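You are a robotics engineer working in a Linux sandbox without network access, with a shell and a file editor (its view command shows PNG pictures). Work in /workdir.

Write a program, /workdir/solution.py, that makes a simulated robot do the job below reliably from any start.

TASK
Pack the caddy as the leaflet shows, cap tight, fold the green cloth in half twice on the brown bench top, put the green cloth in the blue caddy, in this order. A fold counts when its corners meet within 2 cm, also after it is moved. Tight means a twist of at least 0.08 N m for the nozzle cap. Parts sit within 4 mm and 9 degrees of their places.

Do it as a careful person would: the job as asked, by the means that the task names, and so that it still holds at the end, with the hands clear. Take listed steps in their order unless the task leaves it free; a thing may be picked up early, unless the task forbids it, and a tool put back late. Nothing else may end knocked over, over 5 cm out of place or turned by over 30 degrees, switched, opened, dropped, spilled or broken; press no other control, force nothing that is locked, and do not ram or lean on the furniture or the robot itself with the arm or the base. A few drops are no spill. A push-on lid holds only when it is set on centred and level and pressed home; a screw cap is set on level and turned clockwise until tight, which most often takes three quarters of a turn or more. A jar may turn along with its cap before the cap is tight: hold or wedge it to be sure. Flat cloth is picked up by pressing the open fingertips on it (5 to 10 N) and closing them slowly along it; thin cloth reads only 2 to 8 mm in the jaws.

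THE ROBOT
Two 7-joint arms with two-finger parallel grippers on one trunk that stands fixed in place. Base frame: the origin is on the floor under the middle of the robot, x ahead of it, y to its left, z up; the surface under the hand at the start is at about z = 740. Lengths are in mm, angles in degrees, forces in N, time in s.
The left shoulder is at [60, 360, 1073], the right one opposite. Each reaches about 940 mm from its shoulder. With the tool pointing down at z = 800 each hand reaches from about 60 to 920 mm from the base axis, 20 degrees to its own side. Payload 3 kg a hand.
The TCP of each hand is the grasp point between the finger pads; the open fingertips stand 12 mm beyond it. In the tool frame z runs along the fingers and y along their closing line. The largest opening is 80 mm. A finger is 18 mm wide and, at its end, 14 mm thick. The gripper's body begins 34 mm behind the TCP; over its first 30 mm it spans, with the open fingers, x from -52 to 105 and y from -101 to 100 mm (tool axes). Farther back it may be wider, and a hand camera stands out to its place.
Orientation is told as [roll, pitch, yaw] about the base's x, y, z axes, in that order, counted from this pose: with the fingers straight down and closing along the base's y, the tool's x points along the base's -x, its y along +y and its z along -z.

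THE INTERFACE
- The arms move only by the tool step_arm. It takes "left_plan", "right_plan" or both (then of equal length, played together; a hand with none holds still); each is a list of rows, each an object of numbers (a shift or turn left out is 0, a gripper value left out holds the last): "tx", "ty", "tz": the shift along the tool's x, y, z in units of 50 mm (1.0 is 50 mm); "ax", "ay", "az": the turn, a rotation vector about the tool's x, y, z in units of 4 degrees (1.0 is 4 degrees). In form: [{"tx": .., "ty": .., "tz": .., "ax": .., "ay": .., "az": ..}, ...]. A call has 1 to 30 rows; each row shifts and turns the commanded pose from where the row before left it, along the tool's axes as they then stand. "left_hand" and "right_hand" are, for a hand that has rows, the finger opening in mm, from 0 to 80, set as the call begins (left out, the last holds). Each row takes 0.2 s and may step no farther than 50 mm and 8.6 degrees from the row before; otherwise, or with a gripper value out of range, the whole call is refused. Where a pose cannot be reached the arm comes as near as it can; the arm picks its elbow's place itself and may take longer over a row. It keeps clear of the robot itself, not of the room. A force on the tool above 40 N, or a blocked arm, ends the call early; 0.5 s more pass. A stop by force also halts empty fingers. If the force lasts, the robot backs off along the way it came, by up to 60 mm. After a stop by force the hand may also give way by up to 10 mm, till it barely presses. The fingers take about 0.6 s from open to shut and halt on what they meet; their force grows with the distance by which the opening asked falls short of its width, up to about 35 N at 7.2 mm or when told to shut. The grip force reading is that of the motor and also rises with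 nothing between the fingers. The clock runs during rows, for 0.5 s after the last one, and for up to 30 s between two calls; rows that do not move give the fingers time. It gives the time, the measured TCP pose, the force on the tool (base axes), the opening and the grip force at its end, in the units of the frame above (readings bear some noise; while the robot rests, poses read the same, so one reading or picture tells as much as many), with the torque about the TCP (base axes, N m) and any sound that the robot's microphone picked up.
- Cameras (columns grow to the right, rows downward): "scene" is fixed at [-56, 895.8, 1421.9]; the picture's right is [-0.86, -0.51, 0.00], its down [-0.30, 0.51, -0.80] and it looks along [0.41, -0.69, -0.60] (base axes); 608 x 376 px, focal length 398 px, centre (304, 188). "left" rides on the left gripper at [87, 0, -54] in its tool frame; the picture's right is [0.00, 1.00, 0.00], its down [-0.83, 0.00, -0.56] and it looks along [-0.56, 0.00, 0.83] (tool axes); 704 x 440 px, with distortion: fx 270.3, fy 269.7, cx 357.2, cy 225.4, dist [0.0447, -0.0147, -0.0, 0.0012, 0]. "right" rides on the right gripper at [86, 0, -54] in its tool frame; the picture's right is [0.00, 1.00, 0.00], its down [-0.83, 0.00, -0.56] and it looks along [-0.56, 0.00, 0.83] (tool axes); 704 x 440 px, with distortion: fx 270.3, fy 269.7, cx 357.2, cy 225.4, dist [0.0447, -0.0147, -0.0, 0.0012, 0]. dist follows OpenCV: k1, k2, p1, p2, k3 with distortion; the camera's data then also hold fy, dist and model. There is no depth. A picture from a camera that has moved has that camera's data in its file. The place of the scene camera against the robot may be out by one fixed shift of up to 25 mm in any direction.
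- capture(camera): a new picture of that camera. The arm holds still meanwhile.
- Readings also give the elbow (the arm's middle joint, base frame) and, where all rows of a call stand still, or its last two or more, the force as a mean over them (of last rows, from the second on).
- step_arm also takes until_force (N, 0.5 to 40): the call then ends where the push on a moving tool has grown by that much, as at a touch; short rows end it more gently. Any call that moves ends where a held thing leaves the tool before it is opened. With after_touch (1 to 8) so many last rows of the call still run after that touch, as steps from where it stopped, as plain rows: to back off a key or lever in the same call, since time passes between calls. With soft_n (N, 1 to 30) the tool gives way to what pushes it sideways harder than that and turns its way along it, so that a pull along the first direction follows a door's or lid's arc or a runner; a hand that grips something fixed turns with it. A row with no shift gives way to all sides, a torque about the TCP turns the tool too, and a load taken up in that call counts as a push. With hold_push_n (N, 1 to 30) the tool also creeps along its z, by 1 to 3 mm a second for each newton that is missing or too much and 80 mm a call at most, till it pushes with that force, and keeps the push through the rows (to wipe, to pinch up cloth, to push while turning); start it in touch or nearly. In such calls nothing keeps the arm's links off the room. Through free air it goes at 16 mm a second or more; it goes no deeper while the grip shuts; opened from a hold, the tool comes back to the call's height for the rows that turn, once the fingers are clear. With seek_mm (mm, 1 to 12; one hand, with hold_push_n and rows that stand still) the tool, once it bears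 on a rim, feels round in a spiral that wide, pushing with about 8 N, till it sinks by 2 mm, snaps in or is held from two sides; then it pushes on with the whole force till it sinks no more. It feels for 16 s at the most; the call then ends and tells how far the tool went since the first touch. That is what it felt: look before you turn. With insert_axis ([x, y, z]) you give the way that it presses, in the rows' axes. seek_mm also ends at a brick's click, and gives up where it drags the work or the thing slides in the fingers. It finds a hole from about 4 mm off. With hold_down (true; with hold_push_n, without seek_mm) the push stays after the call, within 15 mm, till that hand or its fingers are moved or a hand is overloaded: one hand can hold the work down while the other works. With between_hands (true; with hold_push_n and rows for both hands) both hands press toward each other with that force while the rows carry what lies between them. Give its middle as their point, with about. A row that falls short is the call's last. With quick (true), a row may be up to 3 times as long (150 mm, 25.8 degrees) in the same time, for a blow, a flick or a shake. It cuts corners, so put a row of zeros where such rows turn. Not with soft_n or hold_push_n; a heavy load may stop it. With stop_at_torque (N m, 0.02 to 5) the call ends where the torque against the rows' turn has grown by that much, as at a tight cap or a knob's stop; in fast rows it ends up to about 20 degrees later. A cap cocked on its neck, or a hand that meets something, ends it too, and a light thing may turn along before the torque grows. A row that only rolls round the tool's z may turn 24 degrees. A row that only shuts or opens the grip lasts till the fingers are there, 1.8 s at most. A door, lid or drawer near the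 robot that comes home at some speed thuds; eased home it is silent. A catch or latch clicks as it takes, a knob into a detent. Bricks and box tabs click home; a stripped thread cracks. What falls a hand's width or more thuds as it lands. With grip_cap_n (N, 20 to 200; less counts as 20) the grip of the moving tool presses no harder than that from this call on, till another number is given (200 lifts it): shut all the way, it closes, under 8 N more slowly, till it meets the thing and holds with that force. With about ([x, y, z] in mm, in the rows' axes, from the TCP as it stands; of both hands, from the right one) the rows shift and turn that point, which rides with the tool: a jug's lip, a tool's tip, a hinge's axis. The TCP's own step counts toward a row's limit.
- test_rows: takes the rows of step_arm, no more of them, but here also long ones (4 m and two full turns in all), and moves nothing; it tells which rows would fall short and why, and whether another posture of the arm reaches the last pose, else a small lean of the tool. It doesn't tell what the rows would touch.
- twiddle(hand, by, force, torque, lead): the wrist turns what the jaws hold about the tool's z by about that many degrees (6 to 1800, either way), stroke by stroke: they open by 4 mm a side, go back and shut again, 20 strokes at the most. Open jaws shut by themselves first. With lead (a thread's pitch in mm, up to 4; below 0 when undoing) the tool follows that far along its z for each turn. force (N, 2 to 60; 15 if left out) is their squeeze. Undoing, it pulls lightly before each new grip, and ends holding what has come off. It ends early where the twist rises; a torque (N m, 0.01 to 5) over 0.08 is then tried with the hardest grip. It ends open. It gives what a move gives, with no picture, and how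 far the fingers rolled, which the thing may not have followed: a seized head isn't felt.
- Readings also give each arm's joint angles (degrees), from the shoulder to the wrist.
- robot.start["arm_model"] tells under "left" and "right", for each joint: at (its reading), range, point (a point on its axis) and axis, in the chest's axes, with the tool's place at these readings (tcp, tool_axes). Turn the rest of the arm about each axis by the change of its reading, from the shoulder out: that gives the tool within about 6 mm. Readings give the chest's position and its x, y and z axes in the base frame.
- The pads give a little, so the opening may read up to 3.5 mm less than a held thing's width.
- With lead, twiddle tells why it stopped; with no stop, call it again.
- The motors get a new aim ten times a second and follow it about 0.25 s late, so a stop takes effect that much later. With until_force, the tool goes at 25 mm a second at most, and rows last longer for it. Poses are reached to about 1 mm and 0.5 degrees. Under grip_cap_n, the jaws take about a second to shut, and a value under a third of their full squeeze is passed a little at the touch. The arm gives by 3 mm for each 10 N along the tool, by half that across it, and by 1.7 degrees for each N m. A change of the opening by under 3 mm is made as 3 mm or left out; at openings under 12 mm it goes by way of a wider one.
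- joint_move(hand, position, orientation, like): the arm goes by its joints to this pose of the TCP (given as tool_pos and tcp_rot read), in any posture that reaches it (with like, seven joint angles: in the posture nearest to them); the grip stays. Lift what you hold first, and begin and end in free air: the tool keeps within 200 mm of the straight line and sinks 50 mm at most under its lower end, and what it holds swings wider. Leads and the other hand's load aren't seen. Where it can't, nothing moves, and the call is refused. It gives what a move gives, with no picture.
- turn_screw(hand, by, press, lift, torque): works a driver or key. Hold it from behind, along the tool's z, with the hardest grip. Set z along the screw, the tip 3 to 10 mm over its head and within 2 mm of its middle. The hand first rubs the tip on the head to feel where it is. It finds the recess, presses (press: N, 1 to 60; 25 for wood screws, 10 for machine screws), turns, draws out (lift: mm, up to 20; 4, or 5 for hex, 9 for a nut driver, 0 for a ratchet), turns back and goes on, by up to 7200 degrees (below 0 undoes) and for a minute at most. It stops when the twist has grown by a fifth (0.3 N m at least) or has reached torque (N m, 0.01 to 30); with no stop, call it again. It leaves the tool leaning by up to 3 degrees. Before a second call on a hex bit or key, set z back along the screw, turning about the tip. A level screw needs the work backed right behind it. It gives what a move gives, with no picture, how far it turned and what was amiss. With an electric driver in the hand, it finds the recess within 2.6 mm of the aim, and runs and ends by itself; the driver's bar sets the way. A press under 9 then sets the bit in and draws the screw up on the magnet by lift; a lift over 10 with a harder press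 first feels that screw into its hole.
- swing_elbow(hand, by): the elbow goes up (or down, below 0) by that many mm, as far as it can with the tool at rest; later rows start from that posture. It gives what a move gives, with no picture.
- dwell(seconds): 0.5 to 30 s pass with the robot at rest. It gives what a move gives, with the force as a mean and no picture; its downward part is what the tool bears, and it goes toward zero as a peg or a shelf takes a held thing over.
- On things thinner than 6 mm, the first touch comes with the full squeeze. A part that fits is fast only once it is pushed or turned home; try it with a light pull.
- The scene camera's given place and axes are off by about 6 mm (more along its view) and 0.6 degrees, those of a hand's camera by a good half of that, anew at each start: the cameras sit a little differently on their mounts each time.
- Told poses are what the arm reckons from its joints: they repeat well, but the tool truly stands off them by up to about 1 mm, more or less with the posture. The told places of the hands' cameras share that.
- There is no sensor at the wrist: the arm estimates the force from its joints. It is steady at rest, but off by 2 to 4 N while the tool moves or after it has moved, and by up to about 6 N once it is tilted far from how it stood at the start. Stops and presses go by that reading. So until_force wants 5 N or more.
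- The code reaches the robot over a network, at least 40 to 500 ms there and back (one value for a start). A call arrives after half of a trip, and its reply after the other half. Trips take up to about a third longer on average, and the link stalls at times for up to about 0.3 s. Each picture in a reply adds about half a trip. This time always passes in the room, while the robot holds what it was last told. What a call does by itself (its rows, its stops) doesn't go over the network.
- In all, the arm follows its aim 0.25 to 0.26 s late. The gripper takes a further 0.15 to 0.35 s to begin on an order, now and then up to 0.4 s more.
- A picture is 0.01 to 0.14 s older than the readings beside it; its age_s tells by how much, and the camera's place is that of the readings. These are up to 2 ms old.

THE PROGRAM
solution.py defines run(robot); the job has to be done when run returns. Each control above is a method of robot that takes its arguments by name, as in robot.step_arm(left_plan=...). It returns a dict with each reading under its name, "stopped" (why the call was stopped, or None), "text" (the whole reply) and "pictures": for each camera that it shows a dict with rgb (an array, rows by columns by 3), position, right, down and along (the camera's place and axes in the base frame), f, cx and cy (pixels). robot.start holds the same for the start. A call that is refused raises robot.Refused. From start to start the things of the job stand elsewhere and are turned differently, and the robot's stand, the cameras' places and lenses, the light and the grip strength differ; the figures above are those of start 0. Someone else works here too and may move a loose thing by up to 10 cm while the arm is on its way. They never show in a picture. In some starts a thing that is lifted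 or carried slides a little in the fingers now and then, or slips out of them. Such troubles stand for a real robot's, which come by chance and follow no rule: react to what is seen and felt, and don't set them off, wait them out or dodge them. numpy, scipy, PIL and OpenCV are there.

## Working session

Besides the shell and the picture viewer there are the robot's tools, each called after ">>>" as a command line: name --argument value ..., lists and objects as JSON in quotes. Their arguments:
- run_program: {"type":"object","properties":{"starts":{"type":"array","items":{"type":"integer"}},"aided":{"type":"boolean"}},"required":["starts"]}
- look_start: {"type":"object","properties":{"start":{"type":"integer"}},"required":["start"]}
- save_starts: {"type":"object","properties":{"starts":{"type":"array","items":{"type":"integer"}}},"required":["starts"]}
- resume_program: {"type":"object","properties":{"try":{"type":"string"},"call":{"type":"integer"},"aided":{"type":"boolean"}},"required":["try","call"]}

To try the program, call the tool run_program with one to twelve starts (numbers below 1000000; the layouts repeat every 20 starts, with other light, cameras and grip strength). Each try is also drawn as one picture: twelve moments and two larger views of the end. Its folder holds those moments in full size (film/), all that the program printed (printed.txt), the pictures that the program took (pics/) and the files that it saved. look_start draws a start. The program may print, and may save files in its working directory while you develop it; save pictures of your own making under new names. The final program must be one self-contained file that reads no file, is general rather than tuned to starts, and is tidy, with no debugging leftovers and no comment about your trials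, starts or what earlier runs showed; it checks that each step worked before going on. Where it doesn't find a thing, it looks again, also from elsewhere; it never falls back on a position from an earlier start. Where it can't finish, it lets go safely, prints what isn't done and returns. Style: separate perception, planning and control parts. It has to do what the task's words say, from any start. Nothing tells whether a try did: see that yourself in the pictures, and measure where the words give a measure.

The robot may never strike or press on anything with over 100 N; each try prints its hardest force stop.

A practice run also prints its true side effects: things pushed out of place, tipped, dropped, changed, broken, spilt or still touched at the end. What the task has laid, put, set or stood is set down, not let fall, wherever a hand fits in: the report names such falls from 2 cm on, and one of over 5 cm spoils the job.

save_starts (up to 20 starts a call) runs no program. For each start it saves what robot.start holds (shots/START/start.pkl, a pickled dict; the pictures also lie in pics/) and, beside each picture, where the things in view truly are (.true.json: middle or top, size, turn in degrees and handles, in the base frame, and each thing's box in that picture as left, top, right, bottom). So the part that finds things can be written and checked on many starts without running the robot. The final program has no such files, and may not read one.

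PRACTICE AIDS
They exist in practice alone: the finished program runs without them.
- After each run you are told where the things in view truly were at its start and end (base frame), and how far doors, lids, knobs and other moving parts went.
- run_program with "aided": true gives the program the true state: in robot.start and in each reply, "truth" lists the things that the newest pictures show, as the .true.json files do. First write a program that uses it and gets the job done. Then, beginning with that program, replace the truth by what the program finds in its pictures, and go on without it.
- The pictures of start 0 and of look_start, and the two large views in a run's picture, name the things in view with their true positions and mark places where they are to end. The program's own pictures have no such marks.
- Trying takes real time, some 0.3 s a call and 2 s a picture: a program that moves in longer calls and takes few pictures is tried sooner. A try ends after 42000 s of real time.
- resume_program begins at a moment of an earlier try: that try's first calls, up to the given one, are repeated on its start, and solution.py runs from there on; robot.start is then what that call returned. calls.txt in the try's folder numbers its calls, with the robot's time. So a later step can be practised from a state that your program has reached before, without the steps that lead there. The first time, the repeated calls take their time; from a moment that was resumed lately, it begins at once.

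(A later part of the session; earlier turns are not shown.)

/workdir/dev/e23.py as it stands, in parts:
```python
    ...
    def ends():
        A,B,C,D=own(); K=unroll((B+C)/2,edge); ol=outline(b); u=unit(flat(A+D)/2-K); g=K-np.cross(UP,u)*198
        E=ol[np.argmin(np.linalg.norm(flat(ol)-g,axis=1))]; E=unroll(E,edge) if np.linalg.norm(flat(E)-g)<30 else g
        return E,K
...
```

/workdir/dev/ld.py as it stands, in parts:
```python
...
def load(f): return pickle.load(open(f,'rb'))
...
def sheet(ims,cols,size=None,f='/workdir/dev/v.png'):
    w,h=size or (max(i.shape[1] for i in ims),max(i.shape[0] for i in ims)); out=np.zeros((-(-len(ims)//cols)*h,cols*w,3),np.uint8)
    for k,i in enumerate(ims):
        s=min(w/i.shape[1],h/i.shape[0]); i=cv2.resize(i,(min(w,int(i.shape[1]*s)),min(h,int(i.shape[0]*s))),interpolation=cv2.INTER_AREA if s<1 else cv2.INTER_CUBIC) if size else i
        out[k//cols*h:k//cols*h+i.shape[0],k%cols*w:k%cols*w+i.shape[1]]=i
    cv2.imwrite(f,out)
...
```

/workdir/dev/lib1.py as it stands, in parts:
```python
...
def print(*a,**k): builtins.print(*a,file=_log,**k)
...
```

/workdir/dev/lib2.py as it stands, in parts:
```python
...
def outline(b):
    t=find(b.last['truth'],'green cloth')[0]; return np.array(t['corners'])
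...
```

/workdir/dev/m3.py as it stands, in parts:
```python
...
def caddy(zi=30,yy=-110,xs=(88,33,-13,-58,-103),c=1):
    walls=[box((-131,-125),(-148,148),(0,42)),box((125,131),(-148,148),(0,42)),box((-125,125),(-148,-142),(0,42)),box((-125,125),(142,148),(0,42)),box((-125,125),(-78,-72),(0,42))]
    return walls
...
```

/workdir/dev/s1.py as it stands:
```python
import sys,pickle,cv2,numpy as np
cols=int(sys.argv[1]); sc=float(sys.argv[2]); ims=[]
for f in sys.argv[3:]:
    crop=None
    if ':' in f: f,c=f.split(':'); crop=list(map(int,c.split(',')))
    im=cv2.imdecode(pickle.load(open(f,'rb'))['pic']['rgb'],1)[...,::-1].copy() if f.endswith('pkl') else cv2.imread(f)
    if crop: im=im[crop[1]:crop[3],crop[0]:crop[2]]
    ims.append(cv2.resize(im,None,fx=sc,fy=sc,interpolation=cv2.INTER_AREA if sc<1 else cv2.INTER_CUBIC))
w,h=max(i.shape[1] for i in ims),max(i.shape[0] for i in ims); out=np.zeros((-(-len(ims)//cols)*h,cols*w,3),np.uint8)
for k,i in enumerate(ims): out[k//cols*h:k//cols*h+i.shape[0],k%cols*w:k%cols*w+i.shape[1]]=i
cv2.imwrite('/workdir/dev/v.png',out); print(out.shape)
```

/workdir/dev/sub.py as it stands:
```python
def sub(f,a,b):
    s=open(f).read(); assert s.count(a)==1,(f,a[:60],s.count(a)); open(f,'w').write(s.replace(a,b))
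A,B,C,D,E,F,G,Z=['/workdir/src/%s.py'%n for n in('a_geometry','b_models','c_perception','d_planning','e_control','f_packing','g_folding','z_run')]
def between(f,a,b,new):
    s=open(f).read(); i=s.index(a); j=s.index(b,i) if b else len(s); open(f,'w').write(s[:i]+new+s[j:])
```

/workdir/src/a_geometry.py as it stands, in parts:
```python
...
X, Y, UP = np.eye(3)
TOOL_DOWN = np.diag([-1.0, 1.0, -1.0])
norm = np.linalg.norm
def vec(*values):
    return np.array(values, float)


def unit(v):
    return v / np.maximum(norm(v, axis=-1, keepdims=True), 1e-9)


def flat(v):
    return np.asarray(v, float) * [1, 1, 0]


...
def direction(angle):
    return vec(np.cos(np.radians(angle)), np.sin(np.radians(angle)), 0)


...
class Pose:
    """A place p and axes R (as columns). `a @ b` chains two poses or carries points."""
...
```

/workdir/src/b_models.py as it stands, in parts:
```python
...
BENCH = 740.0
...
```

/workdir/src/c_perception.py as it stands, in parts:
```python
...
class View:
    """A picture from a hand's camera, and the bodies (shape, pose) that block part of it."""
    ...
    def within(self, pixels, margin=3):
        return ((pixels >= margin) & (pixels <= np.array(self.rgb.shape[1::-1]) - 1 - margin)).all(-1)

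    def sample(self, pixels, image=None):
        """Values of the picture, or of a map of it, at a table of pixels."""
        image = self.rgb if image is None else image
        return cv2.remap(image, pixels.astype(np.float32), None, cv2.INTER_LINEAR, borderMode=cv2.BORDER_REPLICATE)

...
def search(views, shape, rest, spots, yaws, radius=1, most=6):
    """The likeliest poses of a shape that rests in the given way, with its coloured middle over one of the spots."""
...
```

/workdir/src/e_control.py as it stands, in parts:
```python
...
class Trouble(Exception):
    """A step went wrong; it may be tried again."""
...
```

```bash
cd /workdir
R=runs/032_start49; python3 dev/s1.py 4 0.56 $R/a2l.png $R/a2r.png $R/bl.png $R/c0r.png $R/c0l.png $R/d0r.png $R/d1r.png $R/d2r.png $R/d3r.png $R/er.png $R/f0l.png $R/f0r.png $R/g0l.png $R/g0s.png $R/g1l.png runs/036_start200/v007.pkl; egrep '^(CLOTH|FOLD|EDGE|CHOOSE|PLAN1|hem|far|FINAL|CLAMP|PINCH|spread|pair)' $R/log.txt | sed 's/top.*//' | cut -c1-170
```

```text
(984, 1576, 3)
CLOTH  [[383, 322, 741], [356, 2, 741], [757, -37, 741], [784, 284, 741]] 
PLAN1 -4 {'left': array([  3.7,  49.2,  20. ,  80.2, -18.7,  53.8,  22.9]), 'right': array([ 60.1,  27.9,   0. , 117. , -45.5,  32.6, -75.9])} (25, 0, 555, np.float64(189
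PINCH [2.7, 2.7]
CLOTH a2 [[352, 2, 741], [359, -4, 741], [760, 2, 743], [754, 3, 741]] 
FOLD1 [ 7. -6.  0.] [ 6. -1.  2.]
CHOOSE fold (np.float64(9.045628586238436), 250, 0)
CLOTH b [[320, 92, 724], [324, 87, 731], [721, 91, 743], [715, 92, 741]] 
EDGE [-26.7  89.5   0. ] [-19. 247.   0.] 250 [399.7   2.    0. ] droop [724. 731.]
pair 9.11274956543136 {'left': array([-21.6,   9.9,   0. , 165.1,  75.6,  71.2, -84.9]), 'right': array([ 25.4,  18.3,  20. , 149.8, 141.3,  56. , -86.6])} 308.2295830291
CLOTH c0 [[320, 92, 724], [324, 87, 731], [721, 91, 743], [715, 92, 741]] 
CLAMP [2.5, 2.6]
CLOTH c1 [[314, 95, 753], [321, 89, 756], [720, 91, 743], [715, 92, 741]] 
hem 9.5 ins 19.5
CLOTH d0 [[615, 109, 822], [621, 97, 817], [692, 90, 743], [687, 91, 741]] 
far [689.5  90.5   0. ] [698. 246.   0.]
CLOTH d1 [[655, 103, 791], [657, 91, 786], [698, 88, 743], [692, 89, 741]] 
far [695.   88.5   0. ] [708. 243.   0.]
CLOTH d2 [[669, 102, 787], [671, 89, 782], [711, 85, 742], [705, 87, 741]] 
CLOTH d3 [[744, 81, 747], [742, 72, 745], [735, 79, 742], [729, 81, 741]] 
FOLD2 16.3 [[15.0, 0.0, 6.0], [13.0, -9.0, 4.0], [0.0, 0.0, 0.0], [6.0, -2.0, 1.0]]
CHOOSE carry (np.float64(0.6562070997150999), 340, 0)
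CLOTH e [[313, 335, 731], [314, 344, 729], [322, 338, 731], [327, 337, 733]] 
EDGE [-30.9 180.    0. ] [-27.9 338.5   0. ] spread 15.3 droop [731. 729. 731. 733.]
pair 1.2540218152805824 {'left': array([ 26.1,  29.3, -60. , 155.8,  70.6,  96.4, -90.9]), 'right': array([ 34.8,  25.2,  20. , 136.6, 149.2,  48.9, -87.3])} 263.05396098
CLOTH f0 [[313, 335, 731], [314, 344, 729], [322, 338, 731], [328, 337, 733]] 
CLAMP [4.2, 4.2]
CLOTH f1 [[311, 332, 759], [311, 339, 760], [319, 334, 755], [325, 333, 754]] 
spread 16.4
CLOTH g0 [[616, -104, 1020], [615, -97, 1023], [613, -98, 1014], [612, -98, 1010]] 
CLOTH g1 [[468, -101, 804], [467, -93, 806], [465, -94, 797], [464, -94, 793]] 
```

View /workdir/dev/v.png

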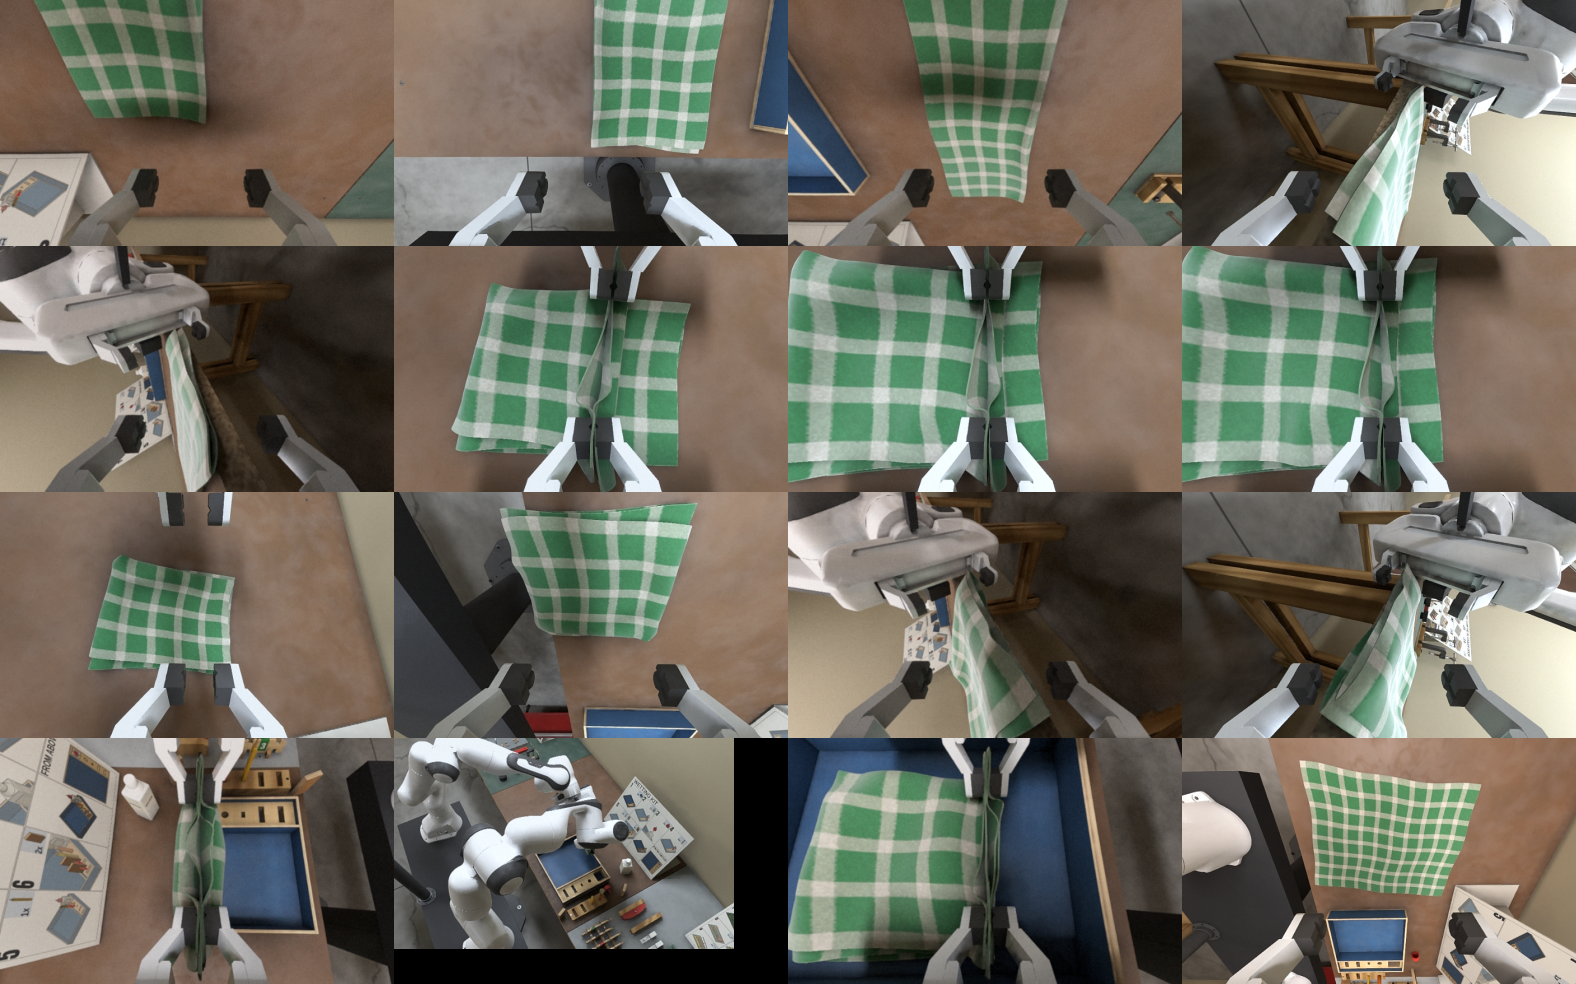

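```bash
cd /workdir && cat > dev/t14.py <<'EOF'
exec(open('/workdir/dev/ld.py').read())
def old(f):
    d=load(f); h='left' if f[-5]=='l' else 'right'; r=d['last']
    tool=Pose(r[h+'_tool_pos'],Rotation.from_euler('xyz',r[h+'_tcp_rot'],degrees=True).as_matrix()@TOOL_DOWN)
    t=[t for t in d['truth'] if t['name']=='green cloth']
    return View(d['pic'],Pose(),tool,r[h+'_grip_width']),t[0] if t else None
EOF
cat > /tmp/a.py <<'EOF'
exec(open('/workdir/dev/t14.py').read())
ims=[]
for f in ['032_start49/a2r','032_start49/er','032_start81/d1r','032_start5/g1l','032_start7/a2l','032_start20/a2r']:
    try: v,t=old('runs/'+f+'.pkl')
    except Exception as e: print(f,e); continue
    r=v.chroma[...,0]; im=cv2.applyColorMap(np.uint8(np.clip((r+.4)/.7,0,1)*255),cv2.COLORMAP_JET); ims.append(im)
    g=(r<-.4)&(v.chroma[...,1]>.15); body=cv2.morphologyEx(np.uint8(g),cv2.MORPH_CLOSE,np.ones((31,31)))>0; s=body&~(cv2.dilate(np.uint8(g),np.ones((7,7)))>0)
    print(f,'green',np.median(v.chroma[g],0),np.median(v.rgb[g],0),'stripes',np.percentile(r[s],[10,50,80,95]),np.median(v.chroma[s],0),np.median(v.rgb[s],0))
sheet(ims,3,(500,312))
EOF
python3 /tmp/a.py
```

```text
032_start49/a2r green [-0.55  0.32] [ 76. 139.  99.] stripes [-0.12 -0.11 -0.07 -0.02] [-0.11  0.09] [163. 182. 166.]
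032_start49/er green [-0.56  0.33] [ 68. 123.  87.] stripes [-0.12 -0.1  -0.04 -0.  ] [-0.1  0.1] [146. 161. 146.]
032_start81/d1r green [-0.52  0.39] [ 62. 110.  72.] stripes [-0.1  -0.07 -0.06 -0.03] [-0.07  0.17] [128. 138. 116.]
032_start5/g1l green [-0.55  0.34] [ 72. 131.  91.] stripes [-0.12 -0.1  -0.09 -0.01] [-0.1   0.11] [159. 175. 157.]
032_start7/a2l green [-0.5   0.33] [57. 99. 69.] stripes [-0.09 -0.07 -0.03  0.03] [-0.07  0.11] [125. 135. 120.]
032_start20/a2r green [-0.44  0.34] [ 70. 113.  78.] stripes [-0.09 -0.04 -0.03  0.05] [-0.04  0.14] [150. 157. 136.]
```

View /workdir/dev/v.png

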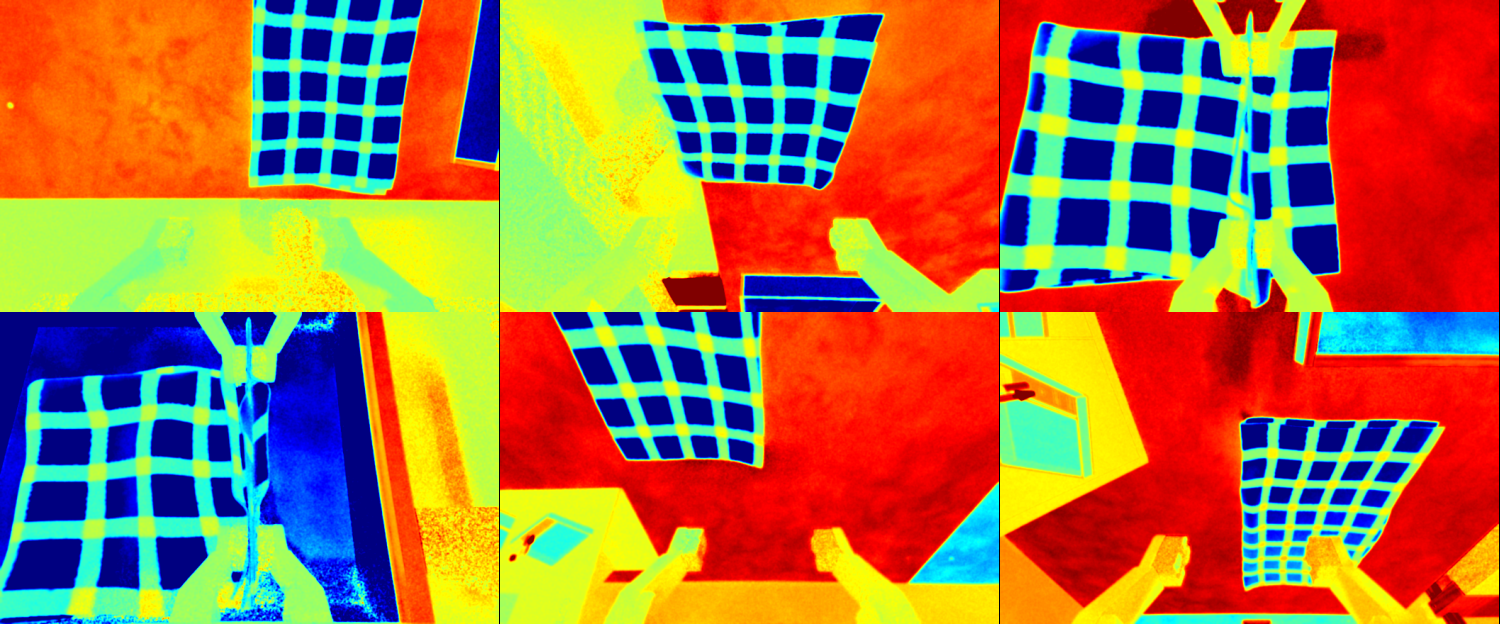

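```bash
cd /workdir && cat > src/c_sight.py <<'EOF'


class TopView:
    """Pictures of the bench redrawn as seen from straight above, one cell a millimetre, x down and y across."""

    ORIGIN, SIZE = vec(130, -420, 0), (960, 1220)

    def __init__(self, views, level=BENCH + 2):
        points = np.stack(np.meshgrid(*map(np.arange, self.SIZE), [level], indexing="ij"), -1)[:, :, 0] + self.ORIGIN
        total, count = 0, 0
        for view in views:
            clear = np.ones(view.rgb.shape[:2], np.uint8)
            for shape, pose in view.blockers:
                for solid in shape.solids:
                    cv2.fillConvexPoly(clear, cv2.convexHull(np.int32(view.pixels(pose @ solid.corners))), 0)
            pixels = view.pixels(points)
            seen = view.within(pixels) & (view.sample(pixels, cv2.erode(clear, np.ones((9, 9)))) > 0)
            total = total + seen[..., None] * view.sample(pixels, np.dstack([view.chroma, view.rgb[..., 1]]))
            count = count + seen
        self.eye, self.seen = views[0].pose.p, count > 0
        self.redness, self.yellowness, self.brightness = np.moveaxis(total / np.maximum(count, 1)[..., None], 2, 0)

    @staticmethod
    def near(mask, distance):
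        return cv2.distanceTransform(np.uint8(~mask), cv2.DIST_L2, 3) <= distance

    def cloth_outline(self):
        """Points round the patch with the most green squares, and which of them lie where the sight ends."""
        greenness = (self.yellowness - self.redness) / 2
        green = (greenness > 0.27) & (self.yellowness > 0.12)
        _, labels, stats, middles = cv2.connectedComponentsWithStats(np.uint8(green))
        areas = stats[:, cv2.CC_STAT_AREA]
        green &= ((areas > 15) & (areas < 8000))[labels]
        checked = ~self.near(~self.near(green, 9), 9)
        stripes = checked & ~self.near(green, 3) & self.seen
        if stripes.sum() < 300:
            return np.zeros((0, 3)), np.zeros(0, bool)
        pale = (greenness > np.median(greenness[stripes]) - 0.045) & self.near(green, 17)
        pale &= self.brightness > 0.55 * np.median(self.brightness[stripes])
        mask = cv2.morphologyEx(np.uint8(checked | pale), cv2.MORPH_OPEN, np.ones((3, 3)))
        squares = middles[(areas > 250) & (areas < 2500)]
        contour = max(cv2.findContours(mask, cv2.RETR_EXTERNAL, cv2.CHAIN_APPROX_NONE)[0],
                      key=lambda line: sum(cv2.pointPolygonTest(line, tuple(p), False) > 0 for p in squares))
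        y, x = contour[:, 0].T
        return np.c_[x, y, 0 * x] + self.ORIGIN, self.near(~self.seen, 4)[x, y]

    def bench(self, caddy):
        """The x of the brown top's near edge and the y of its left edge."""
        def last_brown(redness, seen):
            lines = [line[shown] for line, shown in zip(redness, seen)]
            profile = np.array([np.percentile(line, 80) if len(line) > 60 else np.nan for line in lines])
            drops = np.nan_to_num(profile[:-6] - profile[6:])
            if drops.max() < 0.08:
                raise Trouble("the bench's edge is not to be seen")
            return drops.argmax() + 3

        x, y = (caddy.p - self.ORIGIN)[:2].astype(int)
        redness = cv2.GaussianBlur(self.redness, (0, 0), 1.5)
        near = last_brown(*(a[x::-1, y + 170:y + 520] for a in (redness, self.seen)))
        left = last_brown(*(a[x - near + 10:x + 250, y + 400:].T for a in (redness, self.seen)))
        return Bench(x - near + self.ORIGIN[0], y + 400 + left + self.ORIGIN[1])


Bench = namedtuple("Bench", "near left")


def corner(outline, first, second):
    """The corner of an outline toward two directions, by the sides that meet there."""
    a, b = outline @ first, outline @ second
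    tip = np.argmax(a + b)
    sides = [np.append(along[(np.abs(along[tip] - along) < 16) & (np.abs(across[tip] - across - 19) < 14)], along[tip])
             for along, across in ((a, b), (b, a))]
    return first * np.percentile(sides[0], 65) + second * np.percentile(sides[1], 65)


class Cloth:
    """The cloth as a four-cornered patch. Its long side runs along `ahead`; corners[end, side] with -1 and 1."""

    def __init__(self, outline, ahead, eye, bench):
        _, size, angle = cv2.minAreaRect(np.float32(outline[:, :2]))
        along = direction(angle + 90 * (size[1] > size[0]))
        along *= np.sign(along @ ahead)
        self.outline, self.corners = outline, {}
        for end, side in itertools.product((-1, 1), repeat=2):
            point = corner(outline, along * end, np.cross(UP, along) * side)
            droop = DROOP * max(bench.near - point[0], 0)
            point = point + flat(point - eye) * droop / (eye[2] - BENCH)
            self.corners[end, side] = point - X * droop * DROOP / 2
        length, width = (sum(key[k] * point for key, point in self.corners.items()) / 2 for k in (0, 1))
        self.centre, self.size = sum(self.corners.values()) / 4, vec(norm(length), norm(width))
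        self.ahead = unit(length + np.cross(width, UP))
        self.leftward = np.cross(UP, self.ahead)
        self.fullness = cv2.contourArea(np.float32(outline[:, :2])) / self.size.prod()

    def measures(self, size):
        return (np.abs(self.size - size) < 32).all() and 0.85 < self.fullness < 1.15

    def middle_of(self, end):
        return (self.corners[end, -1] + self.corners[end, 1]) / 2
EOF
python3 - <<'EOF'
exec(open('/workdir/dev/sub.py').read())
s=open(B).read()+'''
SHEET, STRIP, PACKET = vec(400, 320), vec(400, 160), vec(200, 160)
DROOP = 0.47
'''
open(B,'w').write(s)
EOF
cat > /tmp/a.py <<'EOF'
exec(open('/workdir/dev/t14.py').read())
LAY=[(420,-60),(570,-110),(570,-110),(520,-110),(470,-160),(520,-160),(520,-60),(470,-210),(520,-110),(520,-210),(570,-210),(570,-210),(470,-110),(570,-160),(620,-160),(570,-60),(470,-110),(520,-210),(470,-110),(520,-160)]
ims=[]
def test(tag,v,t,n,bench=False):
    cx,cy=LAY[n%20]; t0=time.time(); T=TopView([v]); o,cut=T.cloth_outline()
    if not len(o): print(tag,'none'); return
    c=Cloth(o,X,T.eye,Bench(cx-175,0)); own=np.array(t['own_corners'])*[1,1,0]
    e=[(p-own[norm(own-p,axis=1).argmin()])[:2].round().astype(int).tolist() for p in c.corners.values() if norm(own-p,axis=1).min()<25]
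    b=''
    if bench:
        try: b=np.array(T.bench(Pose((cx,cy,740))))-(cx-175,cy+645)
        except Trouble as x: b=x
    print(tag,'cut',cut.sum(),c.size.round(),round(c.fullness,2),e,b,'%.1fs'%(time.time()-t0))
    im=cv2.cvtColor(np.uint8(T.brightness),cv2.COLOR_GRAY2BGR); q=np.int32(o-T.ORIGIN); im[q[:,0],q[:,1]]=(0,0,255)
    for p in c.corners.values(): cv2.circle(im,tuple(np.int32(p-T.ORIGIN)[1::-1].tolist()),3,(0,255,0),-1)
    lo=np.maximum(q.min(0)-25,0); hi=q.max(0)+25; ims.append(im[lo[0]:hi[0],lo[1]:hi[1]])
for f in sorted(glob.glob('runs/036_start*/v00[78].pkl'))[:8]:
    d=rec(f); t=[t for t in d['truth'] if t['name']=='green cloth']
    if t: test(f[5:],d['view'],t[0],int(f[14:17]),True)
for f in sorted(glob.glob('runs/032_start*/[e][lr].pkl')+glob.glob('runs/032_start*/b[lr].pkl')+glob.glob('runs/032_start*/d1[lr].pkl')+glob.glob('runs/032_start*/g2l.pkl'))[:16]:
    v,t=old(f); test(f[5:],v,t,int(f.split('/')[1][9:]))
sheet(ims,8,(200,260))
EOF
OMP_NUM_THREADS=1 python3 /tmp/a.py
```

```text
036_start200/v007.pkl cut 21 [411. 332.] 0.96 [[2, -18], [1, -8], [12, -15], [8, -5]] [ -4. -49.] 0.4s
036_start200/v008.pkl cut 104 [403. 328.] 0.97 [[23, -5], [7, 1], [17, -2], [14, 5]] [45. 20.] 0.3s
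036_start201/v007.pkl cut 412 [403. 297.] 0.98 [[2, -3], [7, -16], [3, -6]] the bench's edge is not to be seen 0.3s
036_start201/v008.pkl cut 321 [381. 321.] 0.98 [[14, -2], [3, -4], [2, -3]] the bench's edge is not to be seen 0.3s
036_start202/v007.pkl cut 114 [402. 317.] 0.98 [[1, -2], [1, -14], [1, -3], [2, -1]] [  0. -87.] 0.3s
036_start202/v008.pkl cut 188 [394. 323.] 0.97 [[18, -3], [2, 0], [1, -3], [2, -2]] [ 51. 260.] 0.2s
036_start203/v007.pkl cut 148 [403. 308.] 0.99 [[2, 1], [3, 2], [2, -3]] the bench's edge is not to be seen 0.2s
036_start203/v008.pkl cut 81 [395. 321.] 0.98 [[2, -2], [19, -1], [2, -3], [3, -3]] [ 42. 260.] 0.3s
032_start112/br.pkl cut 204 [268. 199.] 0.95 [[1, -3]]  0.2s
032_start112/d1l.pkl cut 203 [189. 163.] 0.88 [[5, -9]]  0.2s
032_start149/bl.pkl cut 199 [272. 197.] 0.97 [[4, -1]]  0.2s
032_start149/d1r.pkl cut 129 [178.  98.] 1.02 [[-7, 23]]  0.2s
032_start34/bl.pkl cut 199 [237. 196.] 0.96 [[14, 6]]  0.3s
032_start34/d1l.pkl cut 232 [183. 158.] 0.95 [[6, -8]]  0.2s
032_start34/el.pkl cut 0 [214. 173.] 0.86 [[-5, 5]]  0.2s
032_start34/g2l.pkl cut 130 [186. 165.] 0.92 []  0.2s
032_start49/bl.pkl cut 167 [272. 159.] 0.97 []  0.2s
032_start49/d1r.pkl cut 324 [214. 177.] 0.89 [[2, 3]]  0.2s
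032_start49/er.pkl cut 0 [201. 179.] 0.91 [[-2, 5]]  0.2s
032_start5/bl.pkl cut 164 [330. 159.] 0.95 [[-22, -2]]  0.2s
032_start5/d1r.pkl cut 269 [211. 171.] 0.85 [[5, -5]]  0.2s
032_start5/er.pkl cut 0 [211. 176.] 0.85 [[-15, 16]]  0.2s
032_start5/g2l.pkl cut 150 [203. 137.] 0.92 []  0.2s
032_start7/bl.pkl cut 164 [270. 155.] 0.96 []  0.2s
```

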